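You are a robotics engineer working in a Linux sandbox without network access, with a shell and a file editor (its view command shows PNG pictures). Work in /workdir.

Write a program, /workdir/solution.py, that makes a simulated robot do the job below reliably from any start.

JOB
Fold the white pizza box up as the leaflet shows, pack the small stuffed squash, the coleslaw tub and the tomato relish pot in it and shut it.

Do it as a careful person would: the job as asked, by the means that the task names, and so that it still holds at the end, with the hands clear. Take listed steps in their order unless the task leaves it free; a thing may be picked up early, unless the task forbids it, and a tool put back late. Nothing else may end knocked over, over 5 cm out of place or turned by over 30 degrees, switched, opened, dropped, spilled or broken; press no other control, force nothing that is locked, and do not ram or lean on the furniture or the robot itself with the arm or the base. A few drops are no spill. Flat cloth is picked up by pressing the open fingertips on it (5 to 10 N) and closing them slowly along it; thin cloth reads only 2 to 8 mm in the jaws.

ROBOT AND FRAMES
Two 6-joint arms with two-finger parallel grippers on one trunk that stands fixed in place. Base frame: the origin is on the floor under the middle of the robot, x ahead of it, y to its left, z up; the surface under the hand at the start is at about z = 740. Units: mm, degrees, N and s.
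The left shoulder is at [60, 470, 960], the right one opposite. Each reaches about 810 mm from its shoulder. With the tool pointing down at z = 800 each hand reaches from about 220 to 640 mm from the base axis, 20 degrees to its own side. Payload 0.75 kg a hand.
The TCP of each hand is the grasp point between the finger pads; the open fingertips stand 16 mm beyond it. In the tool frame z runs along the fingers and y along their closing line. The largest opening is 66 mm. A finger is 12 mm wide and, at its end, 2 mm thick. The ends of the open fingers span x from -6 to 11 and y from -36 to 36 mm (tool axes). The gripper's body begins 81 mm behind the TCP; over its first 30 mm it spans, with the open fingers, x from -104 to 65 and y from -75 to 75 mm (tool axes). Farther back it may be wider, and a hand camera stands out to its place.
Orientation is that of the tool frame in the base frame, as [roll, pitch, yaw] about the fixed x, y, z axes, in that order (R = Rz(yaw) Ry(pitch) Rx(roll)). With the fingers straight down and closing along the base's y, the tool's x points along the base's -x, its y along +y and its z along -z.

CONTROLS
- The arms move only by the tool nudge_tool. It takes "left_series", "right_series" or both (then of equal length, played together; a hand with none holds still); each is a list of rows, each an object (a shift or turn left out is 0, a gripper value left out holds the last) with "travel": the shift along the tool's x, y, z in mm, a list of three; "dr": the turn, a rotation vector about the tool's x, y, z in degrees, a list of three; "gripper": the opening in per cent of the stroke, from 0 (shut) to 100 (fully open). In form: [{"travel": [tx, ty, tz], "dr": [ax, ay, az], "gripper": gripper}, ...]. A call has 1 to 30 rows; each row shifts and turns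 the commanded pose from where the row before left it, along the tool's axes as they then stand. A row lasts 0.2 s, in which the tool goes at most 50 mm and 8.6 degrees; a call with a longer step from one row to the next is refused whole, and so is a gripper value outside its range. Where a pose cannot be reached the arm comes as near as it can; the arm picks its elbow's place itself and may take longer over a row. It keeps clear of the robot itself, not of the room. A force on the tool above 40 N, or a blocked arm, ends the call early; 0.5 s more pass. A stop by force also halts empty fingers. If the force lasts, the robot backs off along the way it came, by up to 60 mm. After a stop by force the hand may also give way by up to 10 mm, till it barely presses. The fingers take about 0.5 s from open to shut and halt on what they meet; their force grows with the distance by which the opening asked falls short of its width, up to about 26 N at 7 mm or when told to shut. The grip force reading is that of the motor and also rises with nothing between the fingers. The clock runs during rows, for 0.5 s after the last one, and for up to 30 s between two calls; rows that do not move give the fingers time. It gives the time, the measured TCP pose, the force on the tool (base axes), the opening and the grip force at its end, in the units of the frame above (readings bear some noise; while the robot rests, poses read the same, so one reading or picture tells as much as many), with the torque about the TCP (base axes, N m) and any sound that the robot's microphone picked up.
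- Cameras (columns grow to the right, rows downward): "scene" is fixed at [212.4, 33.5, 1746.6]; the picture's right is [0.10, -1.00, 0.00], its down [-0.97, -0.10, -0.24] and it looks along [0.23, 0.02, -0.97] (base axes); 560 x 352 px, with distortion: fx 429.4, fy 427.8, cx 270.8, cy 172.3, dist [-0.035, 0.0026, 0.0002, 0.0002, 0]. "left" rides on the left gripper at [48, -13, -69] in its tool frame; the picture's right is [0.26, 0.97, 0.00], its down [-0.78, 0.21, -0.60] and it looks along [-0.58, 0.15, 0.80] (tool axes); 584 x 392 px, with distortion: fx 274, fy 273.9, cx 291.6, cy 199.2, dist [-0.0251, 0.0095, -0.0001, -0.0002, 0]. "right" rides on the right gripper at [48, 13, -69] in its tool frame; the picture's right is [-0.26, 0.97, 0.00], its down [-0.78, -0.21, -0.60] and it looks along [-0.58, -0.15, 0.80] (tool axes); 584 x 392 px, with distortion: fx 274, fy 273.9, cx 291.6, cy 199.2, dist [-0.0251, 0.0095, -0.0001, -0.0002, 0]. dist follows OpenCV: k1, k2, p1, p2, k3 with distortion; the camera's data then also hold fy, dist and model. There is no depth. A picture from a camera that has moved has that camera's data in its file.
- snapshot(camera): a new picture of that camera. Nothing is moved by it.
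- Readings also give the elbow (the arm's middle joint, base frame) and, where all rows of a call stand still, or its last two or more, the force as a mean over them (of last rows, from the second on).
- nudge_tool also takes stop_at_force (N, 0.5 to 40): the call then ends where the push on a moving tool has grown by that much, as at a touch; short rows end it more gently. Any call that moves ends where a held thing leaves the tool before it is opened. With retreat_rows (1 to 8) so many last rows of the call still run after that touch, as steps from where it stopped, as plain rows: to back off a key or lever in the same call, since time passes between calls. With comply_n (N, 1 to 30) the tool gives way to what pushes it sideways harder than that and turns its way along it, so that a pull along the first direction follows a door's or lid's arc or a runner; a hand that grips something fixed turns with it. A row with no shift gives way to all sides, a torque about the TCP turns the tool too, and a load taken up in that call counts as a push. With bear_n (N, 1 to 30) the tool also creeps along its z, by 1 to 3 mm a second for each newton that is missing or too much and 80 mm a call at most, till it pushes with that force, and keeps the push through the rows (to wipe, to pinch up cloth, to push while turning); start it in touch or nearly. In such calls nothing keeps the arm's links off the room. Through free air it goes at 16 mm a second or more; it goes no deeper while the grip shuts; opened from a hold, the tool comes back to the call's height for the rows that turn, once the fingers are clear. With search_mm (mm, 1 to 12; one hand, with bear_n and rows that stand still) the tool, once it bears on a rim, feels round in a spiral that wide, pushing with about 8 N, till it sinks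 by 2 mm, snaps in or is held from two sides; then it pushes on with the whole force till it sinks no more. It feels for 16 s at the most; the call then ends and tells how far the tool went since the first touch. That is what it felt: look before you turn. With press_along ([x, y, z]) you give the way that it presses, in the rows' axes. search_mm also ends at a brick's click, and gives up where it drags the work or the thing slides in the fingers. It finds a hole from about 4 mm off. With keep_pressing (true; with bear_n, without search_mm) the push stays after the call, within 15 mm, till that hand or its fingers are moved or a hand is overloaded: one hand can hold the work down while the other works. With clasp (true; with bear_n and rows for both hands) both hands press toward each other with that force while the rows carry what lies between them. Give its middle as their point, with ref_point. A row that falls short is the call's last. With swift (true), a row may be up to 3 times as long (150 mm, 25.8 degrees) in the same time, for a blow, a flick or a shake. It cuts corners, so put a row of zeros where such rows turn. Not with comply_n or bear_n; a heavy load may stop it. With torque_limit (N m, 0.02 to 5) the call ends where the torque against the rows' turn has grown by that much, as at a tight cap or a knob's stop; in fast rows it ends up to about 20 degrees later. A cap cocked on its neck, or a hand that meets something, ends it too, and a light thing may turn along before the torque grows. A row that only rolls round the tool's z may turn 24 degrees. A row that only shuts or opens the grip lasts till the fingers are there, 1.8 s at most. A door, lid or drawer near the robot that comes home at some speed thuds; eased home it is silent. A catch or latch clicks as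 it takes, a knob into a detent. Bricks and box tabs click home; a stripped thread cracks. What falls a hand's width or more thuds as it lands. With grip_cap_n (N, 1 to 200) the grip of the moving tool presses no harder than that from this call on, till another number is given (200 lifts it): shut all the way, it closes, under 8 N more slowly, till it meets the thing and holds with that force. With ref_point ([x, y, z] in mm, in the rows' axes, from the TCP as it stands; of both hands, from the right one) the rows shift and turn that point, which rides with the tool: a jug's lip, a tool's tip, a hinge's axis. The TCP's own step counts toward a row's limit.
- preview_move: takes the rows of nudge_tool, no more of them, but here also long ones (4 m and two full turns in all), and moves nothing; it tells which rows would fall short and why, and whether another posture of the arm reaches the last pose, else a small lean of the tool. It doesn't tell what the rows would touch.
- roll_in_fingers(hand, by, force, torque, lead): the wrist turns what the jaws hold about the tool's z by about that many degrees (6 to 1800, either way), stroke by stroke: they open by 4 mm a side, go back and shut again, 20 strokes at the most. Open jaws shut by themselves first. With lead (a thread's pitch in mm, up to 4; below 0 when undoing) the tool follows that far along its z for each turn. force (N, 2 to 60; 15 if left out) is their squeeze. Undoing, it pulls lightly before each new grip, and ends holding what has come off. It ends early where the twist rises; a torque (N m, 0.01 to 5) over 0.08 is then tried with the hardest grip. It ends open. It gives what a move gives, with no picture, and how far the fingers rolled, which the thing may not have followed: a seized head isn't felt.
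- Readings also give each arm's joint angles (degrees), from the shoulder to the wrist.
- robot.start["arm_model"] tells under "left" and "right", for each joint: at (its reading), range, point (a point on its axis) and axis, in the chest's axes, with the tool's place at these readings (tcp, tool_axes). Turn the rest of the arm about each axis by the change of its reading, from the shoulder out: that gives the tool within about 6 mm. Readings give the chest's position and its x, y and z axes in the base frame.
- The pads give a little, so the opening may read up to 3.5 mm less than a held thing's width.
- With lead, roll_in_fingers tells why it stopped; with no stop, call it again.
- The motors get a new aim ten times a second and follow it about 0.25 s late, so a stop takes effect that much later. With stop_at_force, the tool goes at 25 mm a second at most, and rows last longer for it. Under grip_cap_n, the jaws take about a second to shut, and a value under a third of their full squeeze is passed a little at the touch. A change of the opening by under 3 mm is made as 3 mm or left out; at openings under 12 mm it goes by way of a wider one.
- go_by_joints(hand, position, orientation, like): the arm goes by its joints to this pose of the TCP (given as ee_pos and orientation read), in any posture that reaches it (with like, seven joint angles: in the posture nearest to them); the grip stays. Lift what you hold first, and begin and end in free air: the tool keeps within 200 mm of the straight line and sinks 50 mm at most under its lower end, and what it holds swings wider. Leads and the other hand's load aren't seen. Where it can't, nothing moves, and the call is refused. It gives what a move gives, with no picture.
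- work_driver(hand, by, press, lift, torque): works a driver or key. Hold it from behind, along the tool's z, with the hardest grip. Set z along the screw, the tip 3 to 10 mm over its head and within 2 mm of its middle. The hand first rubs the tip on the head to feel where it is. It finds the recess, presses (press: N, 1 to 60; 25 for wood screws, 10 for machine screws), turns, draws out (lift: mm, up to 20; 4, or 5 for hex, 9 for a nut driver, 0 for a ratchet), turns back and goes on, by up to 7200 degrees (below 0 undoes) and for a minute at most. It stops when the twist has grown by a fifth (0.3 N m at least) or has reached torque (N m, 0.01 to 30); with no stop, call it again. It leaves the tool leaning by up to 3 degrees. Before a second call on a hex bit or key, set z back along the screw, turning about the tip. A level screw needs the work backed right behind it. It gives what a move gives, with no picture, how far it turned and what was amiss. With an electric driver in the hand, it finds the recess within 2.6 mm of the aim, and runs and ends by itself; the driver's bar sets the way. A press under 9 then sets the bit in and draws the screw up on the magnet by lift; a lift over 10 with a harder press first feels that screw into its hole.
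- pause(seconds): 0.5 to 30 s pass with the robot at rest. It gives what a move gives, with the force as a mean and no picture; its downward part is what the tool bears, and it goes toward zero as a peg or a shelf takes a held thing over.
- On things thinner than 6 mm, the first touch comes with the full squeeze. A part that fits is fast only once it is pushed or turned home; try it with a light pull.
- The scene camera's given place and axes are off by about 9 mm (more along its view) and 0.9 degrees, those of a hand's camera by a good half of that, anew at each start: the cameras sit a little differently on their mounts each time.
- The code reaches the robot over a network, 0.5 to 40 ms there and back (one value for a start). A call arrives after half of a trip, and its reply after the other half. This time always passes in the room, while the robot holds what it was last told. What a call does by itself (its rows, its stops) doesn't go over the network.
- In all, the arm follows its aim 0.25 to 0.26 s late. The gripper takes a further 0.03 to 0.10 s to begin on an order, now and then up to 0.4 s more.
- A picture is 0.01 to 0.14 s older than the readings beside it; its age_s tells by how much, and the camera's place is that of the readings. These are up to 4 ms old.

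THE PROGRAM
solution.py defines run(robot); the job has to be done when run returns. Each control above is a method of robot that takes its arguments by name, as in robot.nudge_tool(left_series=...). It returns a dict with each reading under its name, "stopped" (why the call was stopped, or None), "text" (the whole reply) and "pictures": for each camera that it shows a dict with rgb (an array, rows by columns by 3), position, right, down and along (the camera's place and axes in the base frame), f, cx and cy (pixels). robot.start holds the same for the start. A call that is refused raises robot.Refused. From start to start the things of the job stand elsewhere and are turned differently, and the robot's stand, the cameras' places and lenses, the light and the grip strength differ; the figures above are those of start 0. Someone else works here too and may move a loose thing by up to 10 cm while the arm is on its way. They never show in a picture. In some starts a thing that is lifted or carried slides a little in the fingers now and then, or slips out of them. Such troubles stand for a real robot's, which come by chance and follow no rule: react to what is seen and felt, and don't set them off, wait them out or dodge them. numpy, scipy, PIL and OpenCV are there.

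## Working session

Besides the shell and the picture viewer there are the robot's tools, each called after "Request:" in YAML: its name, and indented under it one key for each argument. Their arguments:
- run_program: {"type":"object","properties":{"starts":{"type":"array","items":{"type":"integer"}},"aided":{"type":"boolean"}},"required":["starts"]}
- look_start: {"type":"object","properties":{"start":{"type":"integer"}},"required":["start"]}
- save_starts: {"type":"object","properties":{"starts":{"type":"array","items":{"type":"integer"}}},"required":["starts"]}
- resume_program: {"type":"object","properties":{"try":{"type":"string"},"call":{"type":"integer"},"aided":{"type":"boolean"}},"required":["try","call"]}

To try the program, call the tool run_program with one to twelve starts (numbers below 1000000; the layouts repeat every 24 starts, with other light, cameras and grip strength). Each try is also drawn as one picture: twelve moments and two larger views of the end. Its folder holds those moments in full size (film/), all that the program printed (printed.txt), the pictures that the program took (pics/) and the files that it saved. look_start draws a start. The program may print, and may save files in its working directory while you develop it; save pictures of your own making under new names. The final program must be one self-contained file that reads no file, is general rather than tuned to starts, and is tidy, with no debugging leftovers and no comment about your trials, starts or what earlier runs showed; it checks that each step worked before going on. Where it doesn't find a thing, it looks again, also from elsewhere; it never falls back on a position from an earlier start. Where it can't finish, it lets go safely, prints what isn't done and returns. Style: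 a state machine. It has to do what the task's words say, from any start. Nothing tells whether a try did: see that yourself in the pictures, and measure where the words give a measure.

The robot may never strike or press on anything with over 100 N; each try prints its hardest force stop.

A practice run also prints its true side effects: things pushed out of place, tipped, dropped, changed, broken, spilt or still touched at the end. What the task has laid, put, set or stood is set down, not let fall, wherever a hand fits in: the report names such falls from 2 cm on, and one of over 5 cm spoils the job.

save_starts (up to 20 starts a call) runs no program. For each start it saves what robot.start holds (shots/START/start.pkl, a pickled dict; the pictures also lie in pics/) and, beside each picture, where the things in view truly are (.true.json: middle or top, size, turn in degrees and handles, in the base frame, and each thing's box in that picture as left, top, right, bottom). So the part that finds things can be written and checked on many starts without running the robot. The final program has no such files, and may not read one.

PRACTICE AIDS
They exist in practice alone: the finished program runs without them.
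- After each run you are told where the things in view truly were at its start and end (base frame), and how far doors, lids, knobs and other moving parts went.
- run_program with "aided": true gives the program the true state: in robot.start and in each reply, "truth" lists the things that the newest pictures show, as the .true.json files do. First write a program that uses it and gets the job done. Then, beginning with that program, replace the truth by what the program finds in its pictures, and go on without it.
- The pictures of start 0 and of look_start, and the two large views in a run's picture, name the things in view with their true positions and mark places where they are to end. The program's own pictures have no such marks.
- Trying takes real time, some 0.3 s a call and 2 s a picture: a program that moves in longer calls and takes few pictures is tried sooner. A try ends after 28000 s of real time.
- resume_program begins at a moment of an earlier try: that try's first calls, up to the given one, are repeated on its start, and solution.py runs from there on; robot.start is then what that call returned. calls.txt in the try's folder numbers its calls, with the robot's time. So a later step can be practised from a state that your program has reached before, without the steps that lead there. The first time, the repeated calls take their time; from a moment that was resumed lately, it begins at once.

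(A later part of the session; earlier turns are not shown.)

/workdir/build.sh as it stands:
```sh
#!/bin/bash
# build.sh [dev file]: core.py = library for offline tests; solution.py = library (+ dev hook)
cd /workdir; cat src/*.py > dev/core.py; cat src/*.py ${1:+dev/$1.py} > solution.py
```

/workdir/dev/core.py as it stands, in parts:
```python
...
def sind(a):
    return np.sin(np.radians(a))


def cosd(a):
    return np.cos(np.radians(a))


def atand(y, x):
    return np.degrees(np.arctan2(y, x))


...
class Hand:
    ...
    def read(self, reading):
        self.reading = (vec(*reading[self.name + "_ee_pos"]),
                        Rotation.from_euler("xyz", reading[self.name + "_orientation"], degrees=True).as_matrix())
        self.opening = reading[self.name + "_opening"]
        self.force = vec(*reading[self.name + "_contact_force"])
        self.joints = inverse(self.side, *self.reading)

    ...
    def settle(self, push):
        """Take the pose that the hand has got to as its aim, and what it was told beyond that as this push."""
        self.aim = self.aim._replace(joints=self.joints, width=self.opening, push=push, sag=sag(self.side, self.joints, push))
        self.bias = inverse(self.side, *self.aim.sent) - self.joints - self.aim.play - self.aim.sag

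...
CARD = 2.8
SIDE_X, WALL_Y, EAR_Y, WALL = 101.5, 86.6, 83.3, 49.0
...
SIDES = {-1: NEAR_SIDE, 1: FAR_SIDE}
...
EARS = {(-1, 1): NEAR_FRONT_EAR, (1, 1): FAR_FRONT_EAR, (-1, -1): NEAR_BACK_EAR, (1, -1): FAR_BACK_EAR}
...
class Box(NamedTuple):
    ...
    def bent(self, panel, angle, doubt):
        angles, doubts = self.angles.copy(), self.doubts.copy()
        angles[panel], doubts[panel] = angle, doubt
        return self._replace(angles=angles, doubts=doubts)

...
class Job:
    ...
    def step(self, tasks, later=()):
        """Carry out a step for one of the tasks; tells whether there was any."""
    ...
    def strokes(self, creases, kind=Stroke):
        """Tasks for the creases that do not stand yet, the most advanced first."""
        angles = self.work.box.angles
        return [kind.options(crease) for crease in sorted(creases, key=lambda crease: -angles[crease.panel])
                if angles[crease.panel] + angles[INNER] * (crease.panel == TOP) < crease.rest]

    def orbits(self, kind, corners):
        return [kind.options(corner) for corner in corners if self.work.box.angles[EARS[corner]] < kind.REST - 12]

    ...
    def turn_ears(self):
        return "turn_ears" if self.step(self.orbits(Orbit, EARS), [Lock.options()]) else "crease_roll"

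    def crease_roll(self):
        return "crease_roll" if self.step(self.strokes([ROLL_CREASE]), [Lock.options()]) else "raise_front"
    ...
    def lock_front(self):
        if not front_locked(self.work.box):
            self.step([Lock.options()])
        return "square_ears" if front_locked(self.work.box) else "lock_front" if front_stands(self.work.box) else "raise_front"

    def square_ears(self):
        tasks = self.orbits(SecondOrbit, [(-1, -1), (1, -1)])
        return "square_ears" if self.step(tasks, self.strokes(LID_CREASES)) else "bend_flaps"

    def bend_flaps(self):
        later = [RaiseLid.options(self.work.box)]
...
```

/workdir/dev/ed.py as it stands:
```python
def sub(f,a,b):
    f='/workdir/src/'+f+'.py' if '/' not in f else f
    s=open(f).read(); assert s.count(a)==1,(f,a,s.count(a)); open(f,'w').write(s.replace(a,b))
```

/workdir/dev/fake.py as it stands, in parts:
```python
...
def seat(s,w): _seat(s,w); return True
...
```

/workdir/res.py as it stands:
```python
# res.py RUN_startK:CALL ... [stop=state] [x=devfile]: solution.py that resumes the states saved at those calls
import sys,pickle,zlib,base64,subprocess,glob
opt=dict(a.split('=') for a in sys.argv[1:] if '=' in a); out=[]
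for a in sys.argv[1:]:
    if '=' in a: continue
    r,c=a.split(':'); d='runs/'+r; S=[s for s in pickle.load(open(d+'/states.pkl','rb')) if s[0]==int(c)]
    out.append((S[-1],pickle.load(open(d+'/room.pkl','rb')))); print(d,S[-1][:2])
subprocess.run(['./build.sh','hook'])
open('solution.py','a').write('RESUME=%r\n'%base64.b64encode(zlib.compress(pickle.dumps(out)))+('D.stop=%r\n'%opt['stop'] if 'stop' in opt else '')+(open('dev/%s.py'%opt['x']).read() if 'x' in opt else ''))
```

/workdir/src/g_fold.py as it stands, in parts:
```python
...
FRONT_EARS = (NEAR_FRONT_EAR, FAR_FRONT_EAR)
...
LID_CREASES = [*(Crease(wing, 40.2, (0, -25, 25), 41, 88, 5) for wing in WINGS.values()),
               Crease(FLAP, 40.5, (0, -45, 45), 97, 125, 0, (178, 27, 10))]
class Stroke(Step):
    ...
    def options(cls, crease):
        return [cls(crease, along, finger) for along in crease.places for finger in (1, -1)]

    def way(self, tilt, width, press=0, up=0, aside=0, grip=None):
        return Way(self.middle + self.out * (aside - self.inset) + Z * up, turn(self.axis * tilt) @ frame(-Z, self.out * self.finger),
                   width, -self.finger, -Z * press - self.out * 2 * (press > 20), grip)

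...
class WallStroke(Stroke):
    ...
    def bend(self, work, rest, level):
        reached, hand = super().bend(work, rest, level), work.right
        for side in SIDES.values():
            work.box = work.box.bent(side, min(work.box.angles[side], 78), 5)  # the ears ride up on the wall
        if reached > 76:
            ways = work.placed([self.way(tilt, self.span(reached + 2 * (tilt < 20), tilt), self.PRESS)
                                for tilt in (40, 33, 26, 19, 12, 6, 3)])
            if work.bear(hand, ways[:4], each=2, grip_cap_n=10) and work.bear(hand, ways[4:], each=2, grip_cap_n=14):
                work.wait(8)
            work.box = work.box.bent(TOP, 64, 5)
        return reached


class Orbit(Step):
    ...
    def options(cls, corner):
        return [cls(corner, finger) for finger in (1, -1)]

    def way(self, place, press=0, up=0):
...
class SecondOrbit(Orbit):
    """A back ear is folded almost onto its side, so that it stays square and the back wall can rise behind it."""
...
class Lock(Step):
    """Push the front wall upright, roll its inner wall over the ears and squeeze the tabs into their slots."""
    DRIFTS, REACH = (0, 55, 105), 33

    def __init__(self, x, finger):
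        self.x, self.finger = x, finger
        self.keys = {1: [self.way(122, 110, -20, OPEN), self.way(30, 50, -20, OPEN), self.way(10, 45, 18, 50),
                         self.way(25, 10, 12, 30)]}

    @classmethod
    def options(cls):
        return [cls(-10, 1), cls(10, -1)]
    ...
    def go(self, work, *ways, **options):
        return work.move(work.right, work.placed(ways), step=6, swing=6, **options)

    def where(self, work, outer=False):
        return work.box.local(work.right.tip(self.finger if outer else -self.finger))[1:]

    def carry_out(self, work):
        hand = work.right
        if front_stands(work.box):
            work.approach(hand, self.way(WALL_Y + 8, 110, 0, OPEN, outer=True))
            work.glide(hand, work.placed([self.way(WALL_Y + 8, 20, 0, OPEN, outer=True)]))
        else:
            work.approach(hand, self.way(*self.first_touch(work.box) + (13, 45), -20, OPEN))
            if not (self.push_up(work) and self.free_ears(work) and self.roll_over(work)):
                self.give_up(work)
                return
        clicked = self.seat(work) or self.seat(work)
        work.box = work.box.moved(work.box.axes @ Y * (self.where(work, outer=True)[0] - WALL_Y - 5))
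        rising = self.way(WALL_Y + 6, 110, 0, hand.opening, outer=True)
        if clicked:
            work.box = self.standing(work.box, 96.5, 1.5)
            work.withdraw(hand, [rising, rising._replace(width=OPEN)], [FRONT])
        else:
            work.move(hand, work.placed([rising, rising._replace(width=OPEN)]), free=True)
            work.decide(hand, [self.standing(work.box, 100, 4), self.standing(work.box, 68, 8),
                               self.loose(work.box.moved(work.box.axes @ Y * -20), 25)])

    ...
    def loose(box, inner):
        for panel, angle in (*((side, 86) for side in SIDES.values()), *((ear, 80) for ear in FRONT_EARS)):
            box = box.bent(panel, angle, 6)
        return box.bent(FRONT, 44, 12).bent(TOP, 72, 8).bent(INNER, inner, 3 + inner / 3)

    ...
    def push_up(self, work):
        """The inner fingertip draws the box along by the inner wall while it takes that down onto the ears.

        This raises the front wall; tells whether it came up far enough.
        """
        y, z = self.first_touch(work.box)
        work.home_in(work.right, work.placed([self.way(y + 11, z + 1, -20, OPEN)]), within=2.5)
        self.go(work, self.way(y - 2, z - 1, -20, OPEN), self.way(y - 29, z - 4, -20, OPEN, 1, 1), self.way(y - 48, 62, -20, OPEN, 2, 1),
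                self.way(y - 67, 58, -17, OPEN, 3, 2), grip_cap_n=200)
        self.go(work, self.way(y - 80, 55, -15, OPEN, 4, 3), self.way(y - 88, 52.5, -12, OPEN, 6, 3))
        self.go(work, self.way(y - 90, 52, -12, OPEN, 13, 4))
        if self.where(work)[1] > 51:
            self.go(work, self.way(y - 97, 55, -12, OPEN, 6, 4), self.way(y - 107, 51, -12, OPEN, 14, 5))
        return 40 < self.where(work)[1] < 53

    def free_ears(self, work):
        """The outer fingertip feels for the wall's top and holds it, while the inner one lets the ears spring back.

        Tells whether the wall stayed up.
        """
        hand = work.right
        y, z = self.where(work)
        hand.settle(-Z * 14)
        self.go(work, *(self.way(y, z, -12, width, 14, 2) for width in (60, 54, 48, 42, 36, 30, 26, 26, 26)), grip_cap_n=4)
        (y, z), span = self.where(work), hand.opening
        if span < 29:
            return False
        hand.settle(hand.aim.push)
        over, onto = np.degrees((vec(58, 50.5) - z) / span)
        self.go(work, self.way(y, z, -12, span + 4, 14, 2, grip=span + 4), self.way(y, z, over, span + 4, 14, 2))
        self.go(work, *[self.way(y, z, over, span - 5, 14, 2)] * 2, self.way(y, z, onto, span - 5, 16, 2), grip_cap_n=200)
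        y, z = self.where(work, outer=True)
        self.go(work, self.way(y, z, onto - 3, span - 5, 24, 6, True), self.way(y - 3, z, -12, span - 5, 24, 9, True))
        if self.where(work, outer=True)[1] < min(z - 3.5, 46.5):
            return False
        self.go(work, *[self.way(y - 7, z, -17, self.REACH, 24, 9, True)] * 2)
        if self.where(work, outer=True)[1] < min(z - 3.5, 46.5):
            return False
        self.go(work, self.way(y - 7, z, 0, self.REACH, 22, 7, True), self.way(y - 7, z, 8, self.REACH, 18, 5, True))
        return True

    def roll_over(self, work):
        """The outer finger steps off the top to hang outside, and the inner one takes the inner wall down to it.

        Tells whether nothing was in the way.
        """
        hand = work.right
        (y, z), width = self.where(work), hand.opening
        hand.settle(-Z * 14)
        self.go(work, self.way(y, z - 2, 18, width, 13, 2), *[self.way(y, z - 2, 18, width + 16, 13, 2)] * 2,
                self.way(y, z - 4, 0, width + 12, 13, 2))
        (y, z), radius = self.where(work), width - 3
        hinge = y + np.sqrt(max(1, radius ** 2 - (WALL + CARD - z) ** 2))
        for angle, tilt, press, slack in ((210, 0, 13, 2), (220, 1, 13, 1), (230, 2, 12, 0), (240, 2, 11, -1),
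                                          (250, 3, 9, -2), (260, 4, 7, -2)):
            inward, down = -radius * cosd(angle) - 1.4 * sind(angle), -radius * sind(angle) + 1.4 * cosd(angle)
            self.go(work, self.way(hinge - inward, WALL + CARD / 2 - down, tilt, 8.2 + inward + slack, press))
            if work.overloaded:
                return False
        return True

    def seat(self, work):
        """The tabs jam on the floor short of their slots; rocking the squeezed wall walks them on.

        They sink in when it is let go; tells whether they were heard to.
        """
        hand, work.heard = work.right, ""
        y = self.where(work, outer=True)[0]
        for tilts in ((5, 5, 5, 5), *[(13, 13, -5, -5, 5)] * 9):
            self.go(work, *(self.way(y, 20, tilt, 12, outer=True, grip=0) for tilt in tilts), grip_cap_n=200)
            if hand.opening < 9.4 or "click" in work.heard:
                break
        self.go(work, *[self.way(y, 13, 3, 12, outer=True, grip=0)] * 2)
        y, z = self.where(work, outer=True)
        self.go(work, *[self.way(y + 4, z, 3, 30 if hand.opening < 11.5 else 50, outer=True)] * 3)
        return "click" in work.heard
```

```bash
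cd /workdir; cat seg.sh; for k in 9 27 0; do echo "--- $k"; awk '/== lock_front/{c++} c==1' runs/093_start$k/out.txt | head -32 | cut -c1-190; done
```

```text
#!/bin/bash
# seg.sh RUN_startK from_call to_call
awk -v a=$2 -v b=$3 '/^== /{n=$4} /^   [0-9]+ /{n=$1} n>=a && n<=b' runs/$1/out.txt | sed 's/<carry_out//; s/carry_out/co/g' | cut -c1-${4:-230}
--- 9
== lock_front call 318 t 494 cpu 29 angles ns=78 fs=78 nfe=71 ffe=78 nbe=67 fbe=65 fw=49 wt=64
 STEP Lock {'x': -10, 'finger': 1} margin 45 at [416.4 -263.7] -5 cpu 0.0
   319 travel:430<approach r e [-1.7 -0.7 -2.0] tip [-12.6 120.3 112.6] F [-3.4 -4.3 -0.3] op 65.6/0 box 418,-264 -5
  LOOK 72 right 55 0.83 blur 1.8 moved [1.5 1.4] 0.3 err [-0.1 1.5] -0.1 rise -0.9 [-0.2 -0.1] ns 78(79)~1.3 nfe 71(78)~5.0 iw 0(-1)~2.6 0.6s
   321 home_in:408<push_up r e [1.8 3.3 4.2] tip [-8.3 123.5 74.8] F [-0.1 1.0 1.0] op 65.6/0 box 418,-264 -5
   322 home_in:412<push_up r e [-0.1 -0.6 -3.9] tip [-9.8 119.6 67.0] F [4.1 5.2 -1.4] op 65.6/0 box 418,-264 -5
   323 push_up:1730<carry_out r e [-1.9 -1.2 -2.5] tip [-11.9 66.1 55.5] F [2.7 5.6 1.8] op 65.6/0 ns=83 fs=83 nfe=112 ffe=112 fw=77 wt=92 iw=2 box 416,-289 -5
   324 push_up:1732<carry_out r e [-1.4 -3.0 -4.4] tip [-12.3 51.3 48.4] F [2.7 5.4 3.9] op 65.3/0 ns=90 fs=92 nfe=90 ffe=121 fw=88 wt=93 box 416,-297 -5
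   325 push_up:1733<carry_out r e [-1.6 -1.4 -4.0] tip [-12.3 51.1 47.9] F [3.7 7.4 12.6] op 65.1/0 box 416,-297 -5
   326 free_ears:1746<carry_out r e [-0.6 -8.4 -2.4] tip [-12.4 50.1 47.4] F [2.5 5.5 6.8] op 41.3/5 iw=4 box 415,-312 -5
   327 free_ears:1752<carry_out r e [-1.4 -2.8 0.0] tip [-12.9 49.4 47.5] F [-0.8 -1.2 13.2] op 45.1/0 box 415,-314 -5
   328 free_ears:1753<carry_out r e [-0.9 -3.7 -0.6] tip [-12.2 52.9 46.8] F [-5.8 -4.0 18.0] op 35.6/0 ffe=89 fw=84 wt=96 iw=6 box 414,-318 -5 z743 t1
   329 free_ears:1755<carry_out r e [0.4 -4.2 0.2] tip [-11.6 84.4 49.8] F [-4.4 5.3 23.0] op 36.7/1 fw=87 wt=98 iw=0 box 415,-321 -5
   330 free_ears:1758<carry_out r e [1.2 -4.0 0.5] tip [-11.2 84.2 50.1] F [-4.2 4.4 22.0] op 32.7/0 box 415,-325 -5
   331 free_ears:1761<carry_out r e [0.8 -4.7 -0.3] tip [-11.7 83.5 49.2] F [-1.1 1.4 13.7] op 32.9/1 iw=4 box 415,-325 -5
   332 roll_over:1772<carry_out r e [-0.2 -12.0 -11.1] tip [-13.5 45.5 30.2] F [-3.5 -1.9 5.4] op 45.4/1 iw=21 box 414,-332 -5
   333 roll_over:1779<carry_out r e [-3.2 -3.9 -8.8] tip [-13.3 50.6 28.3] F [3.2 2.0 1.3] op 39.2/6 iw=28 box 410,-348 -5
  STOP stopped in row 2 (right hand): the held thing left the tool; the commanded pose is now the measured one
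   334 roll_over:1779<carry_out r e [0.0 0.0 0.0] tip [-12.9 57.2 25.3] F [0.6 0.1 2.6] op 33.2/2 fw=88 iw=37 box 410,-352 -5
   335 roll_over:1779<carry_out r e [-3.8 -5.2 -7.1] tip [-13.8 59.9 21.6] F [1.8 -0.1 6.4] op 30.0/5 iw=45 box 410,-352 -5
  STOP stopped in row 2 (right hand): the held thing left the tool; the commanded pose is now the measured one
   336 roll_over:1779<carry_out r e [0.0 0.0 0.0] tip [-14.1 66.1 18.6] F [0.7 0.5 2.6] op 23.5/2 iw=57 box 409,-353 -5
   337 roll_over:1779<carry_out r e [-3.9 -4.3 -4.4] tip [-14.0 68.9 18.4] F [-0.2 0.8 9.3] op 20.8/14 iw=62 box 410,-352 -5
   338 roll_over:1779<carry_out r e [-3.0 -5.5 -2.7] tip [-14.0 69.2 18.4] F [-1.2 -1.5 7.4] op 20.5/29 box 411,-351 -5
   339 seat:1792<carry_out r e [1.7 -0.2 -0.1] tip [-14.0 89.3 20.3] F [2.1 0.6 2.4] op 20.8/30 box 415,-347 -6
   340 seat:1792<carry_out r e [1.0 1.1 3.1] tip [-15.0 90.3 23.3] F [2.2 2.8 3.9] op 18.4/29 wt=90 iw=73 box 415,-348 -6
   341 seat:1792<carry_out r e [1.0 2.0 3.6] tip [-14.9 88.7 23.6] F [3.5 3.6 3.6] op 13.2/28 fs=90 fw=90 wt=71 iw=100 box 415,-348 -6
   heard: click, click
   342 seat:1792<carry_out r e [0.5 0.7 1.5] tip [-14.3 89.4 21.4] F [1.2 1.8 3.5] op 8.9/29 nbe=68 wt=80 box 415,-352 -5
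   343 seat:1795<carry_out r e [0.7 0.5 7.9] tip [-14.0 89.2 20.8] F [-10.9 -7.5 22.1] op 8.6/29 box 415,-352 -5
   344 seat:1797<carry_out r e [-1.7 -0.9 -1.8] tip [-16.6 92.1 19.0] F [3.6 2.4 -3.5] op 29.7/0 iw=98 box 415,-352 -5
   345 withdraw:1336<carry_out r e [-1.7 -0.2 -0.5] tip [-16.7 92.6 109.4] F [2.9 3.0 -1.2] op 65.6/0 box 415,-352 -5
--- 27
== lock_front call 309 t 478 cpu 30 angles ns=84 fs=79 nfe=70 ffe=79 nbe=70 fbe=64 fw=50 wt=62
 STEP Lock {'x': -10, 'finger': 1} margin 75 at [466.6 -197.4] 37 cpu 0.0
   310 travel:430<approach r e [-1.2 0.2 0.9] tip [-11.1 120.7 116.8] F [-0.6 -0.4 1.6] op 66.0/0 box 466,-197 37
  LOOK 68 right 67 0.86 blur 1.8 moved [0.3 1.1] 0.3 err [0.5 0.4] 0.1 rise -0.5 [-0.1 -0.2] nfe 70(78)~5.0 iw -1(-1)~2.3 0.5s
   312 home_in:408<push_up r e [3.8 -1.0 -0.2] tip [-6.3 118.5 72.1] F [0.9 0.1 1.7] op 66.0/0 box 466,-197 37
   313 home_in:412<push_up r e [-1.2 -1.4 -2.4] tip [-11.0 118.1 69.5] F [6.4 1.5 -1.8] op 66.0/0 box 466,-197 37
   314 push_up:1730<carry_out r e [-3.2 -3.1 -1.8] tip [-12.3 60.6 56.4] F [5.2 2.4 1.6] op 66.0/0 ns=83 fs=83 nfe=111 ffe=111 fw=78 wt=90 iw=2 box 479,-215 37
   315 push_up:1732<carry_out r e [-3.3 -5.8 -3.6] tip [-12.2 46.8 49.1] F [6.0 1.6 2.5] op 66.0/0 ns=91 fs=91 nfe=126 ffe=125 fw=90 box 485,-223 37
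   316 push_up:1733<carry_out r e [-3.6 -5.4 -3.7] tip [-12.5 45.2 48.2] F [3.7 4.0 12.8] op 66.0/0 box 485,-223 37
   317 free_ears:1746<carry_out r e [-2.9 -5.9 -1.8] tip [-12.9 45.8 48.2] F [2.5 3.8 5.9] op 41.9/6 iw=3 box 494,-234 37
   318 free_ears:1752<carry_out r e [-1.7 -6.0 -0.1] tip [-12.3 43.5 48.0] F [-6.8 0.8 8.7] op 45.6/0 ffe=90 box 497,-236 37
   319 free_ears:1753<carry_out r e [-1.4 -3.2 0.0] tip [-12.1 45.2 47.9] F [3.1 1.1 11.9] op 36.3/0 nfe=119 fw=88 wt=92 box 496,-235 37
   320 free_ears:1755<carry_out r e [-3.3 -15.2 -0.6] tip [-11.6 78.8 50.1] F [-3.5 6.0 21.5] op 36.9/1 nfe=90 fw=91 wt=97 iw=-1 box 503,-249 36
   321 free_ears:1758<carry_out r e [-2.5 -13.2 -0.5] tip [-10.8 78.9 50.2] F [-5.2 6.6 21.5] op 32.9/0 box 504,-251 36
   322 free_ears:1761<carry_out r e [-2.7 -14.4 -1.3] tip [-11.3 77.6 49.3] F [-6.7 1.1 10.9] op 33.2/1 iw=2 box 504,-251 36
   323 roll_over:1772<carry_out r e [-3.2 -10.2 -7.7] tip [-12.3 40.3 33.0] F [5.5 -0.0 2.6] op 46.5/4 wt=99 iw=14 box 508,-256 36
   324 roll_over:1779<carry_out r e [-1.6 6.8 -5.5] tip [-12.4 48.9 31.1] F [-5.0 2.9 7.2] op 37.8/3 iw=23 box 513,-259 36
   325 roll_over:1779<carry_out r e [-1.0 2.3 -7.7] tip [-12.0 53.8 24.4] F [-4.0 2.9 6.9] op 33.5/3 iw=36 box 517,-264 36
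  STOP stopped in row 2 (right hand): the held thing left the tool; the commanded pose is now the measured one
   326 roll_over:1779<carry_out r e [0.0 0.0 0.0] tip [-12.3 56.6 22.8] F [-1.3 0.6 1.4] op 30.7/2 iw=42 box 519,-265 36
   327 roll_over:1779<carry_out r e [-5.1 2.3 -6.9] tip [-13.3 64.4 18.0] F [4.5 -0.2 6.0] op 23.2/5 iw=57 box 517,-267 37
   328 roll_over:1779<carry_out r e [-5.1 0.8 -4.6] tip [-13.3 65.2 17.9] F [-2.2 0.1 7.1] op 22.3/19 box 517,-267 37
   329 roll_over:1779<carry_out r e [-4.8 -1.5 -2.8] tip [-13.0 65.5 17.9] F [-5.0 0.0 4.8] op 22.0/33 iw=59 box 517,-267 37
   330 seat:1792<carry_out r e [1.0 -3.3 2.7] tip [-13.7 86.6 23.1] F [-3.0 -0.5 1.7] op 21.7/32 box 520,-262 36 z743 t1
   331 seat:1792<carry_out r e [1.3 -0.1 5.0] tip [-14.0 87.2 25.1] F [-3.6 0.4 4.2] op 18.3/32 fw=89 wt=93 iw=68 box 520,-261 36
   332 seat:1792<carry_out r e [2.4 1.5 7.8] tip [-13.8 88.1 27.9] F [-4.0 1.3 5.4] op 15.8/33 ns=89 wt=84 iw=80 box 521,-261 36
   333 seat:1792<carry_out r e [2.7 -1.2 5.3] tip [-13.4 86.9 25.0] F [-5.7 0.8 3.3] op 8.7/28 fs=89 fw=90 wt=78 iw=102 box 525,-264 37
   heard: click, click
   334 seat:1795<carry_out r e [3.8 -1.5 11.6] tip [-12.2 86.7 24.4] F [-9.4 0.3 21.1] op 8.7/27 wt=80 iw=101 box 525,-264 37
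   335 seat:1797<carry_out r e [-0.2 0.5 0.8] tip [-16.1 93.1 25.2] F [2.4 -0.2 -1.1] op 29.4/0 iw=98 box 526,-266 37
   336 withdraw:1336<carry_out r e [-0.3 0.3 -1.9] tip [-16.2 94.3 108.2] F [-0.1 0.2 -0.9] op 65.7/0 box 526,-266 37
  LOOK 69 right 53 0.77 blur 1.5 moved [5.2 -1.5] 0.4 err [-0.4 0.0] 0.5 rise 1.4 [-0.1 0.2] 0.1s
--- 0
== lock_front call 315 t 470 cpu 30 angles ns=78 fs=79 nfe=72 ffe=79 nbe=66 fbe=69 fw=50 wt=60
 CARRY Slide [106.6 40.0 28.0] [356.0 -183.4] 2 -> [332.0 -183.4] 2
   316 travel:430<approach r e [-0.3 0.7 3.5] tip [103.4 43.4 91.4] F [0.8 1.6 1.4] op 65.6/0 box 359,-186 2
  LOOK 70 right 30 0.79 blur 1.2 moved [0.8 -0.2] -0.1 err [-2.2 2.5] -0.2 rise 1.1 [-0.0 -0.1] ns 78(79)~5.0 nfe 72(78)~5.0 iw -1(-1)~2.5 0.3s
   318 home_in:408<carry r e [0.6 -0.5 -1.5] tip [105.1 41.7 60.5] F [0.7 -0.6 0.6] op 25.9/0 box 359,-186 2
   319 carry:1086<g r e [1.8 0.8 1.8] tip [106.2 43.0 29.8] F [-0.6 -0.3 1.4] op 22.9/0 box 359,-186 2
   320 carry:1087<g r e [1.6 2.6 0.9] tip [102.1 44.0 28.9] F [0.6 1.4 8.8] op 2.1/26 fs=88 ffe=85 fw=48 box 363,-185 2
   321 carry:1089<g r e [1.4 2.5 0.1] tip [100.1 44.3 29.1] F [5.0 3.1 1.5] op 1.9/26 fs=90 ffe=87 box 340,-185 2
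   322 withdraw:1336<carry r e [-2.4 0.9 -0.2] tip [96.3 42.6 87.8] F [2.2 2.6 -1.3] op 65.5/0 fs=87 ffe=84 box 340,-185 2
  LOOK 71 right 32 0.82 blur 1.2 moved [6.0 1.5] -0.1 err [-2.0 3.3] -0.2 rise 0.4 [-0.1 -0.0] ns 78(79)~5.0 nfe 72(78)~5.0 ffe 79(84)~2.0 iw -2(-1)~2.4 0.3s
 STEP Lock {'x': -10, 'finger': 1} margin 36 at [337.9 -181.7] 2 cpu 1.2
   324 travel:430<approach r e [-0.5 -1.9 3.7] tip [-12.5 125.5 119.7] F [-1.3 -2.0 0.6] op 65.5/0 box 340,-185 2
  LOOK 72 right 60 0.89 blur 2.1 moved [-1.8 0.2] 0.4 err [-3.8 3.6] 0.2 rise 1.1 [-0.3 0.3] ns 88(79)~1.8 nfe 72(78)~5.0 ffe 79(84)~2.0 0.4s
   326 home_in:408<push_up r e [2.1 -1.0 1.4] tip [-12.4 124.8 73.9] F [0.0 0.6 1.3] op 65.5/0 box 340,-185 2
   327 push_up:1730<carry_out r e [1.5 1.2 -5.0] tip [-11.8 65.3 53.1] F [3.5 6.8 2.0] op 65.4/0 ns=87 nfe=118 ffe=103 fw=82 wt=92 iw=2 box 341,-201 3
   328 push_up:1732<carry_out r e [3.1 1.2 -4.2] tip [-11.6 56.3 48.5] F [1.8 6.8 6.8] op 65.3/0 ns=92 fs=90 nfe=111 ffe=89 fw=85 wt=96 iw=4 box 343,-213 3
   329 push_up:1733<carry_out r e [3.1 2.8 -3.7] tip [-11.5 56.1 48.2] F [1.8 7.3 12.6] op 65.0/0 box 343,-213 3
   330 free_ears:1746<carry_out r e [1.5 -8.5 -2.4] tip [-12.2 54.3 47.5] F [2.5 5.5 10.3] op 40.2/2 wt=94 iw=6 box 341,-227 2
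   331 free_ears:1752<carry_out r e [1.5 -2.7 0.3] tip [-11.8 53.9 47.6] F [-0.6 -4.9 19.3] op 44.2/0 nfe=109 iw=8 box 341,-229 2
   332 free_ears:1753<carry_out r e [1.5 0.7 0.3] tip [-12.2 54.6 47.6] F [-1.0 -2.7 21.1] op 34.6/0 box 341,-226 2
   333 free_ears:1755<carry_out r e [1.1 -2.6 0.0] tip [-12.4 84.0 50.8] F [-2.2 4.6 22.7] op 36.0/2 nfe=90 ffe=92 fw=91 wt=97 iw=1 box 341,-226 2
   334 free_ears:1758<carry_out r e [0.7 -0.9 0.1] tip [-11.5 84.4 50.8] F [-2.5 5.4 22.9] op 33.2/1 ffe=90 box 340,-229 2
   335 free_ears:1761<carry_out r e [1.6 -0.8 -0.3] tip [-11.0 84.4 50.7] F [-0.3 0.5 17.8] op 33.2/1 box 340,-229 2
   336 roll_over:1772<carry_out r e [-0.3 3.4 5.5] tip [-11.8 52.5 46.8] F [-8.1 -1.0 28.4] op 46.6/2 wt=98 iw=10 bw=-2 box 339,-227 2 z761 t13
   337 roll_over:1779<carry_out r e [0.0 9.2 8.9] tip [-11.2 62.1 44.9] F [-5.7 0.2 30.4] op 38.8/6 iw=18 box 339,-225 2 z768 t18
   338 roll_over:1779<carry_out r e [0.0 13.7 11.1] tip [-11.2 67.0 42.7] F [-2.5 5.7 30.9] op 35.8/8 iw=27 box 339,-223 2 z775 t23
   339 roll_over:1779<carry_out r e [0.3 18.5 11.7] tip [-10.8 73.4 39.3] F [-0.9 8.1 29.0] op 29.6/3 iw=39 box 339,-220 2 z784 t29
   340 roll_over:1779<carry_out r e [1.2 12.1 5.1] tip [-11.4 70.8 29.7] F [-0.3 4.9 22.1] op 26.3/7 fw=89 iw=62 box 339,-221 1 z807 t50
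   341 roll_over:1779<carry_out r e [2.2 10.2 7.2] tip [-11.4 70.9 29.3] F [-0.5 5.3 31.5] op 25.8/25 wt=95 iw=65 box 340,-221 1 z807 t50
  STOP stopped in row 2 (right hand): the force on the tool passed its limit at 40 N (the readings are from after the
   342 roll_over:1779<carry_out r e [0.0 0.0 0.0] tip [-11.5 61.5 26.0] F [0.6 -0.4 0.0] op 25.5/0 box 339,-214 0 z820 t67
   343 withdraw:1336<give_up r e [-1.1 0.5 -0.5] tip [-11.7 192.8 114.7] F [-0.3 0.3 -1.9] op 65.6/0 ns=86 fs=87 nfe=84 ffe=85 fw=51 wt=77 iw=35 bw=-0 box 344,-301 3
```

```bash
cd /workdir; sed -n 1,356p src/b_arm.py | sed -n 95,356p
```

```text
    """One arm: its readings, its calibration and the rows that take it along waypoints."""

    def __init__(self, name, reading):
        self.name = name
        self.side = 1 if name == "right" else -1
        self.camera = nominal_mount(self.side)
        self.offsets, self.shift = np.zeros(6), NOWHERE
        self.calibrated = False
        self.amends, self.twist = NOWHERE, np.eye(3)  # what the last picture or touch adds to the calibration
        self.caution = 0  # reach that is given up after moves have fallen short
        self.read(reading)
        self.restart()

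    def read(self, reading):
        self.reading = (vec(*reading[self.name + "_ee_pos"]),
                        Rotation.from_euler("xyz", reading[self.name + "_orientation"], degrees=True).as_matrix())
        self.opening = reading[self.name + "_opening"]
        self.force = vec(*reading[self.name + "_contact_force"])
        self.joints = inverse(self.side, *self.reading)

    def restart(self):
        """After a stop the robot takes the measured pose as its command."""
        self.aim = Aim(self.joints, self.reading, self.opening, self.opening)
        self.bias, self.bias_known = np.zeros(6), np.zeros(6, bool)

    def pose(self, joints=None):
        tcp, axes = forward(self.side, (self.joints if joints is None else joints) + self.offsets)
        return tcp + self.shift + self.amends, self.twist @ axes

    def solve(self, tcp, axes):
        return inverse(self.side, tcp - self.shift - self.amends, self.twist.T @ axes) - self.offsets

    def spare(self, tcps, axes):
        """About how many mm the joints have to spare along a row of poses, or along each of many rows."""
        q = self.solve(tcps, axes)
        read_tcps, read_axes = forward(self.side, q)
        spare = np.minimum(np.minimum(q - JOINT_LOW, JOINT_HIGH - q) * [3, 6, 1.7, 2, 2, 2],
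                           off_platform(read_tcps[..., None, :] + HULL @ np.swapaxes(read_axes, -1, -2)).min(-1)[..., None] - 2)
        wrist = q[..., 4] * np.exp(1j * np.radians(q[..., 3]))  # it must not pass through straight between two poses
        bend = np.abs(wrist[..., :-1, None] + np.diff(wrist)[..., None] * [.25, .5, .75]).min((-2, -1), initial=90)
        flips = np.abs(np.diff(q, axis=-2)).max((-2, -1), initial=0) > 150
        return np.minimum(spare.min((-2, -1)), 4 * (bend - JOINT_LOW[4])) - self.caution - 500 * flips

    def within_reach(self, way):
        """The waypoint, drawn toward the shoulder as far as the arm's length demands."""
        inward = unit((SHOULDER[self.side] - way.point) * [1, 1, 0])
        nearer = (way.shifted(inward * by) for by in range(0, 150, 6))
        return next((near for near in nearer if self.solve(near.tcp(), near.axes)[2] > JOINT_LOW[2] + 2), way)

    def raised(self, by):
        """The hand has turned out to be so much higher than was thought."""
        self.amends = self.amends + Z * by

    def tip(self, finger=0):
        tcp, axes = self.pose()
        return tcp + axes @ fingertip(finger, self.opening)

    def here(self):
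        """The present aim as a waypoint."""
        tcp, axes = self.pose(self.aim.joints)
        return Way(tcp + axes @ fingertip(0, self.aim.width), axes, self.aim.width,
                   grip=self.aim.grip if self.aim.grip < self.aim.width - 3 else None)

    def calibrate(self, sightings, box, known):
        """Fit the joints' offsets to pairs of joint readings and fits of a box that lay still. Returns that box.

        Unless its place is known, it is taken to lie where the readings put it on average.
        """
        relative = [(fit.box.local(fit.view.pivot), fit.box.axes.T @ fit.view.axes @ self.camera[1].T, 1 / max(fit.blur, 1.5))
                    for _, fit in sightings]
        read = np.mean([forward(self.side, joints)[0] for joints, _ in sightings], 0)

        def misfit(x):
            there, poses = box.moved(x[9:11], x[11]), [forward(self.side, joints + x[:6]) for joints, _ in sightings]
            errors = [weight * np.append(there.at(*tcp) - pose[0] - x[6:9], 3 * rotvec(there.axes @ axes @ pose[1].T))
                      for (tcp, axes, weight), pose in zip(relative, poses)]
            away = np.mean([tcp for tcp, _ in poses], 0) + x[6:9] - read
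            return np.concatenate([*errors, x[:6] / [1.5, 3, 3, 3, 3, 4], x[6:9] / 20, x[9:] * [1, 1, 4] if known else away[:2]])

        result = least_squares(misfit, np.zeros(12), loss="soft_l1", f_scale=1.5)
        if np.sqrt(np.mean(result.fun[:6 * len(sightings)] ** 2)) > 2.5:
            raise Setback(f"the {self.name} camera's pictures disagree")
        self.offsets, self.shift, self.calibrated = result.x[:6], result.x[6:9], True
        self.amends, self.twist = NOWHERE, np.eye(3)
        return box.moved(result.x[9:11], result.x[11])

    def learn_bias(self, gain=.6):
        """At rest in free air, what the joints lag by beyond their play is added to later commands."""
        if norm(self.force) < 9:
            lag, taken_up = inverse(self.side, *self.aim.sent) - self.joints - self.bias, np.abs(self.aim.play) > .95 * BACKLASH
            play = np.where(taken_up, self.aim.play, np.clip(lag, -BACKLASH, BACKLASH))
            self.bias = self.bias + np.where(self.bias_known, gain, 1) * (lag - play)
            self.bias_known = self.bias_known | taken_up

    def close_in(self):
        """Have the next row drive the joints through their play to the aim."""
        self.learn_bias(1)
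        short = self.aim.joints - self.joints
        self.aim = self.aim._replace(play=np.where(np.abs(short) > BACKLASH / 6 + .03, np.sign(short) * BACKLASH, self.aim.play))

    def settle(self, push):
        """Take the pose that the hand has got to as its aim, and what it was told beyond that as this push."""
        self.aim = self.aim._replace(joints=self.joints, width=self.opening, push=push, sag=sag(self.side, self.joints, push))
        self.bias = inverse(self.side, *self.aim.sent) - self.joints - self.aim.play - self.aim.sag

    def rows(self, ways, step, swing):
        """Rows for the waypoints, each with the aim that holds after it."""
        aim, due, rows = self.aim, self.aim.grip, []
        for way in ways:
            start, (tcp, axes) = aim, self.pose(aim.joints)
            spin, point = rotvec(axes.T @ way.axes), tcp + axes @ fingertip(way.finger, aim.width)
            loaded = np.any(way.push) or np.any(aim.push)
            count = max(norm(way.tcp() - tcp) / step, norm(spin) / swing, norm(way.push - aim.push) / 7,
                        abs(way.width - aim.width) / (11 if loaded else OPEN), 1)
            count = int(np.ceil(count - 1e-6))
            for u in np.arange(1, count + 1) / count:
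                target = Way(point + u * (way.point - point), axes @ turn(spin * u),
                             start.width + u * (way.width - start.width), way.finger,
                             (1 - u) * start.push + u * way.push)
                row, aim = self._row(aim, target)
                aim = self._with_grip(row, aim, due if way.grip is None else way.grip, 3)
                due = target.width if way.grip is None else way.grip
                rows.append((row, aim))
        row = {"travel": [0, 0, 0]}
        aim = self._with_grip(row, aim, due, 2)
        return rows + [(row, aim)] * ("gripper" in row)

    def _row(self, aim, way):
        """One row, with the joints' play and sag under the push added to the command."""
        q = self.solve(way.tcp(), way.axes)
        beyond = np.maximum(JOINT_LOW - q, q - JOINT_HIGH)
        if np.any((beyond > 0) & (beyond > np.maximum(JOINT_LOW - aim.joints, aim.joints - JOINT_HIGH) + .2)):
            raise Setback(f"the {self.name} arm does not reach there")
        give = sag(self.side, q, way.push) if np.any(way.push) else np.zeros(6)
        play = np.clip(aim.play + 1.5 * (q - aim.joints), -BACKLASH, BACKLASH)
        play = np.clip(play + 1.5 * (give - aim.sag), -BACKLASH, BACKLASH)
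        tcp, axes = forward(self.side, q + give + play + self.bias)
        sent_tcp, sent_axes = aim.sent
        travel, spin = sent_axes.T @ (tcp - sent_tcp), rotvec(sent_axes.T @ axes)
        excess = max(1, norm(spin) / 8.5, norm(travel) / 49)
        travel, spin = travel / excess, spin / excess
        sent = sent_tcp + sent_axes @ travel, sent_axes @ turn(spin)
        return {"travel": travel.tolist(), "dr": spin.tolist()}, Aim(q, sent, way.width, aim.grip, play, give, way.push)

    @staticmethod
    def _with_grip(row, aim, opening, least):
        opening = OPEN if opening > OPEN - 3.5 else max(opening, 0)
        if abs(opening - aim.grip) < least:
            return aim
        row["gripper"] = float(100 * opening / OPEN)
        return aim._replace(grip=opening)


class Body:
    """Both hands and the robot's calls."""

    def __init__(self, robot):
        self.robot = robot
        self.left, self.right = Hand("left", robot.start), Hand("right", robot.start)
        self.hands = {-1: self.left, 1: self.right}
        self.heard, self.overloaded = "", False

    def _take(self, reply):
        for hand in self.hands.values():
            hand.read(reply)
        self.overloaded = "force" in (reply["stopped"] or "")
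        self.heard += "".join(line for line in reply["text"].splitlines() if line.startswith("heard"))

    def wait(self, seconds):
        self._take(self.robot.pause(seconds=seconds))

    def picture(self, camera):
        return self.robot.snapshot(camera=camera)["pictures"][camera]

    def go(self, paths, step=35, swing=8, free=False, **options):
        """Take each hand along its waypoints; tells whether the move ran to its end."""
        series = {hand: hand.rows(ways, step, swing) for hand, ways in paths.items()}
        length = max(map(len, series.values()))
        for rows in series.values():
            rows += [({"travel": [0, 0, 0]}, rows[-1][1])] * (length - len(rows))
        for first in range(0, length, 30):
            parts = {hand: rows[first:first + 30] for hand, rows in series.items()}
            reply = self.robot.nudge_tool(**{hand.name + "_series": [row for row, _ in rows]
                                             for hand, rows in parts.items()}, **options)
            self._take(reply)
            for hand, rows in parts.items():
                hand.aim = rows[-1][1]
            fell_short = "out of reach" in reply["text"]
            if reply["stopped"] or fell_short:
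                for hand in parts:
                    hand.restart()
                    hand.caution += 4 * fell_short
                if fell_short:
                    raise Setback("a move fell short")
                return False
        if free:
            for hand in series:
                hand.learn_bias()
        return True

    def move(self, hand, ways, **options):
        return self.go({hand: ways}, **options)

    def bear(self, hand, ways, each=3, **options):
        """Waypoints under load, a few to a call, with the robot keeping up the downward push."""
        for first in range(0, len(ways), each):
            part = ways[first:first + each]
            press = -part[-1].push[2]
            keep = {"bear_n": float(press - 4), "press_along": (-part[len(part) // 2].axes[2]).tolist()}
            if not self.move(hand, part, swing=6, **(keep if press >= 18 and hand.aim.push[2] < -12 else {}), **options):
                return False
        return True

    def glide(self, hand, ways, **options):
        """A move through free air, which nothing should stop."""
        if not self.move(hand, ways, free=True, **options):
            raise Setback(f"the {hand.name} hand met something")

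    def home_in(self, hand, ways, within=1.5, **options):
        """Glide along the waypoints and take out what the hand then stands beside the last one."""
        self.glide(hand, ways, **options)
        for _ in range(2):
            if norm((hand.pose()[0] - ways[-1].tcp()) * [1, 1, .5]) > within and norm(hand.force) < 9:
                hand.close_in()
                self.move(hand, ways[-1:])

    def route(self, hand, way, height):
        """Waypoints up to a height above the table, over by the joints, and down to the waypoint."""
        start = hand.here()
        ends = [hand.within_reach(w.shifted(Z * max(0, TABLE + height - w.point[2]))) for w in (start, way)]
        first, last = (np.clip(hand.solve(w.tcp(), w.axes), JOINT_LOW + 1, JOINT_HIGH - 1) for w in ends)
        ways = []
        for u in np.linspace(0, 1, int(np.abs(last - first).max() / 20) + 2):
            tcp, axes = hand.pose(first + u * (last - first))
            point = tcp + axes @ fingertip(0, 0)
            point[2] = max(point[2], min(ends[0].point[2], ends[1].point[2]) - 5)
            ways.append(hand.within_reach(start._replace(point=point, axes=axes)))
        return ways + [way]

    def travel(self, hand, way, height=80):
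        if norm(hand.tip(way.finger) - way.point) > 60:
            hand.amends, hand.twist = NOWHERE, np.eye(3)
        self.glide(hand, self.route(hand, way, height) + [way], step=45)

    def park(self, hands, height):
        """Draw hands back in front of their shoulders, clear of the work and of the scene camera's view."""
        spots = {hand: Way(vec(330, -540 * hand.side, 990), lean(0, 0)) for hand in hands}
        paths = {hand: self.route(hand, way, height) for hand, way in spots.items() if norm(hand.tip() - way.point) > 40}
        if paths and not self.go(paths, step=45, free=True):
            raise Setback("a hand met something")

    def let_go(self):
        """Open the hands that are down at the work and draw them up out of it."""
        for hand in self.hands.values():
            way = hand.here()._replace(grip=None)
            if way.point[2] < TABLE + 230:
                opened = way._replace(width=min(OPEN, hand.opening + 25))
                back = opened.shifted(-30 * way.axes[:, 2])
                try:
                    self.move(hand, [opened, opened, back, back.shifted(Z * 70), back.shifted(Z * 70)._replace(width=OPEN)], step=20)
                except (Setback, self.robot.Refused):
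                    hand.restart()
```

```bash
cd /workdir; cp -r src src_093; cd dev; cat > _f.py <<'EOF'
from ed import sub
import re
s=open('../src/g_fold.py').read()
a=s.index('    def free_ears(self, work):'); b=s.index('    def seat(self, work):')
s=s[:a]+'''    def roll_over(self, work):
        """The outer finger feels for the front wall and holds it up, and the inner one takes the inner wall down to it.

        Tells whether nothing was in the way.
        """
        hand = work.right
        y, z = self.where(work)
        hand.settle(-Z * 8)
        self.go(work, *(self.way(y, z, -12, width, 8, 2) for width in (60, 54, 48, 42, 36, 30, 24, 22, 22, 22)), grip_cap_n=4)
        (y, z), across = self.where(work), hand.opening - self.ROLL
        if hand.opening < 25:
            return False
        hand.settle(-Z * 7 - Y * 2)
        radius, angles = min(np.hypot(across, WALL + CARD - z), 36), np.linspace(180 + atand(WALL + CARD - z, across), 260, 7)
        for angle, tilt, slack in zip(angles[1:], (-6, 0, 1, 2, 3, 4), (2, 2, 1, 0, -1, -2)):
            inward, down = -radius * cosd(angle) - 1.4 * sind(angle), -radius * sind(angle) + 1.4 * cosd(angle)
            self.go(work, self.way(y + across - inward, WALL + CARD / 2 - down, tilt, self.ROLL + inward + slack, 10), grip_cap_n=200)
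            if work.overloaded:
                return False
        return True

'''+s[b:]
open('../src/g_fold.py','w').write(s)
sub('g_fold','self.push_up(work) and self.free_ears(work) and self.roll_over(work)','self.push_up(work) and self.roll_over(work)')
sub('g_fold','    DRIFTS, REACH = (0, 55, 105), 33\n','    DRIFTS, REACH, ROLL = (0, 55, 105), 33, 8.2\n')
sub('g_fold','''        for side in SIDES.values():
            work.box = work.box.bent(side, min(work.box.angles[side], 78), 5)  # the ears ride up on the wall
''','')
sub('g_fold','return 40 < self.where(work)[1] < 53','return 30 < self.where(work)[1] < 53')
sub('g_fold','((ear, 80) for ear in FRONT_EARS)','((ear, 92) for ear in FRONT_EARS)')
sub('j_main','''[Lock.options()]) else "crease_roll"

    def crease_roll''','''[Lock.options()]) else "square_ears"

    def square_ears(self):
        return "square_ears" if self.step(self.orbits(SecondOrbit, EARS), [Lock.options()]) else "crease_roll"

    def crease_roll''')
sub('j_main','''    def square_ears(self):
        tasks = self.orbits(SecondOrbit, [(-1, -1), (1, -1)])
        return "square_ears" if self.step(tasks, self.strokes(LID_CREASES)) else "bend_flaps"

''','')
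sub('j_main','return "square_ears" if front_locked','return "bend_flaps" if front_locked')
EOF
python3 _f.py; cat fake.py | grep -n "Lock\|free_ears"; cat > x1.py <<'EOF'
_so0=SecondOrbit.carry_out
def _so(s,work):
    if s.corner==(1,1): s.PATH=s.PATH[:-1]; s.BACK=s.BACK[1:]
    _so0(s,work)
SecondOrbit.carry_out=_so
EOF
cd ..; python3 res.py 093_start0:202 093_start6:197 093_start37:199 093_start16:193 093_start9:193 093_start27:185 stop=bend_flaps x=x1
```

```text
31:_l=Lock.carry_out
34:Lock.carry_out=lock
38:_pu=Lock.push_up
39:Lock.push_up=lambda s,w:(_pu(s,w),True)[1]
40:_fe=Lock.free_ears
41:Lock.free_ears=lambda s,w:(_fe(s,w),True)[1]
57:_seat=Lock.seat
59:Lock.seat=seat
runs/093_start0 (202, 'crease_roll')
runs/093_start6 (197, 'crease_roll')
runs/093_start37 (199, 'crease_roll')
runs/093_start16 (193, 'crease_roll')
runs/093_start9 (193, 'crease_roll')
runs/093_start27 (185, 'crease_roll')
```

```bash
cd /workdir; python3 - <<'EOF'
s=open('res.py').read()
s=s.replace("    out.append((S[-1],","    if 'state' in opt: S[-1]=(S[-1][0],opt['state'],*S[-1][2:])\n    out.append((S[-1],")
open('res.py','w').write(s)
EOF
sed -i 's/Lock.free_ears/Lock.roll_over/g' dev/fake.py; python3 res.py 093_start0:202 093_start6:197 093_start37:199 093_start16:193 093_start9:193 093_start27:185 stop=bend_flaps x=x1 state=turn_ears
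```

```text
runs/093_start0 (202, 'turn_ears')
runs/093_start6 (197, 'turn_ears')
runs/093_start37 (199, 'turn_ears')
runs/093_start16 (193, 'turn_ears')
runs/093_start9 (193, 'turn_ears')
runs/093_start27 (185, 'turn_ears')
```

Request:
resume_program:
  try: "runs/093_start0"
  call: 202
  aided: true

```text
start 0: the program ran to its end; ended at 2033 s after 823 calls; force stops 14, the hardest at 57 N; side effects: none; picture: runs/094_start0/film.png
truly, at the start (base frame, mm): white pizza box middle [437.0, -16.0, 741.0], turned 175.0 degrees; small stuffed squash middle [590.0, 323.0, 768.0], turned -76.0 degrees; white pizza box inside top [437.0, -17.0, 743.0], turned 175.0 degrees; coleslaw tub middle [473.0, 294.0, 769.0], turned -76.0 degrees; tomato relish pot middle [399.0, 275.0, 765.0], turned -76.0 degrees; white pizza box right side middle [311.0, -5.0, 741.0], turned to 0.0 degrees (shut 90.0, open 0.0); white pizza box right back ear middle [302.0, -116.0, 741.0], turned to 0.0 degrees (shut 90.0, open 0.0); white pizza box back wall middle [428.0, -127.0, 741.0], turned to -0.0 degrees (shut 90.0, open 0.0); white pizza box right front ear middle [321.0, 107.0, 741.0], turned to -0.0 degrees (shut 90.0, open 0.0); white pizza box front wall middle [446.0, 95.0, 741.0], turned to -0.0 degrees (shut 90.0, open 0.0); white pizza box wall top middle [449.0, 123.0, 741.0], turned to -0.0 degrees (shut 90.0, open 0.0); white pizza box right lid wing middle [303.0, -226.0, 741.0], turned to 0.0 degrees (shut 90.0, open 0.0); white pizza box lid middle [419.0, -232.0, 741.0], turned to 0.0 degrees (shut 90.0, open 0.0); white pizza box left side middle [563.0, -26.0, 741.0], turned to 0.0 degrees (shut 90.0, open 0.0); white pizza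 box inner wall middle [451.0, 150.0, 741.0], turned to -0.0 degrees (shut 90.0, open 0.0); white pizza box left back ear middle [553.0, -137.0, 741.0], turned to 0.0 degrees (shut 90.0, open 0.0)
truly, at the end (base frame, mm): white pizza box middle [339.0, -240.0, 741.0], turned -177.0 degrees; small stuffed squash middle [590.0, 323.0, 768.0], turned -76.0 degrees; white pizza box inside top [339.0, -242.0, 743.0], turned -177.0 degrees; coleslaw tub middle [473.0, 294.0, 769.0], turned -76.0 degrees; tomato relish pot middle [399.0, 275.0, 765.0], turned -76.0 degrees; white pizza box inner wall middle [333.0, -141.0, 806.0], turned to 4.4 degrees (shut 90.0, open 0.0); white pizza box wall top middle [332.0, -126.0, 783.0], turned to 68.8 degrees (shut 90.0, open 0.0); white pizza box front wall middle [333.0, -139.0, 761.0], turned to 52.2 degrees (shut 90.0, open 0.0); white pizza box right front ear middle [261.0, -163.0, 768.0], turned to 92.1 degrees (shut 90.0, open 0.0); white pizza box right side middle [236.0, -246.0, 766.0], turned to 86.6 degrees (shut 90.0, open 0.0); white pizza box left side middle [441.0, -234.0, 766.0], turned to 88.3 degrees (shut 90.0, open 0.0); white pizza box right back ear middle [269.0, -328.0, 768.0], turned to 89.0 degrees (shut 90.0, open 0.0); white pizza box left back ear middle [419.0, -320.0, 767.0], turned to 87.8 degrees (shut 90.0, open 0.0); white pizza box back wall middle [346.0, -351.0, 741.0], turned to -0.0 degrees (shut 90.0, open 0.0); white pizza box lid middle [352.0, -457.0, 741.0], turned to 0.0 degrees (shut 90.0, open 0.0); white pizza box right lid wing middle [236.0, -467.0, 742.0], turned to 0.1 degrees (shut 90.0, open 0.0)
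truly, parts that move: white pizza box right side turns from 90 (shut) to 0 (open) degrees: 0 at the start, 0 to 145.6 on the way, 86.6 at the end; white pizza box right back ear turns from 90 (shut) to 0 (open) degrees: 0 at the start, -21.8 to 157.5 on the way, 89 at the end; white pizza box back wall turns from 90 (shut) to 0 (open) degrees: -0 at the start, -0.7 to 0.6 on the way, -0 at the end; white pizza box right front ear turns from 90 (shut) to 0 (open) degrees: -0 at the start, -21.5 to 158.6 on the way, 92.1 at the end; white pizza box front wall turns from 90 (shut) to 0 (open) degrees: -0 at the start, -0.2 to 90.6 on the way, 52.2 at the end; white pizza box wall top turns from 90 (shut) to 0 (open) degrees: -0 at the start, -0 to 134.9 on the way, 68.8 at the end; white pizza box right lid wing turns from 90 (shut) to 0 (open) degrees: 0 at the start, 0 to 0.2 on the way, 0.1 at the end; white pizza box lid turns from 90 (shut) to 0 (open) degrees: 0 at the start, -0.2 to 0.2 on the way, 0 at the end
```

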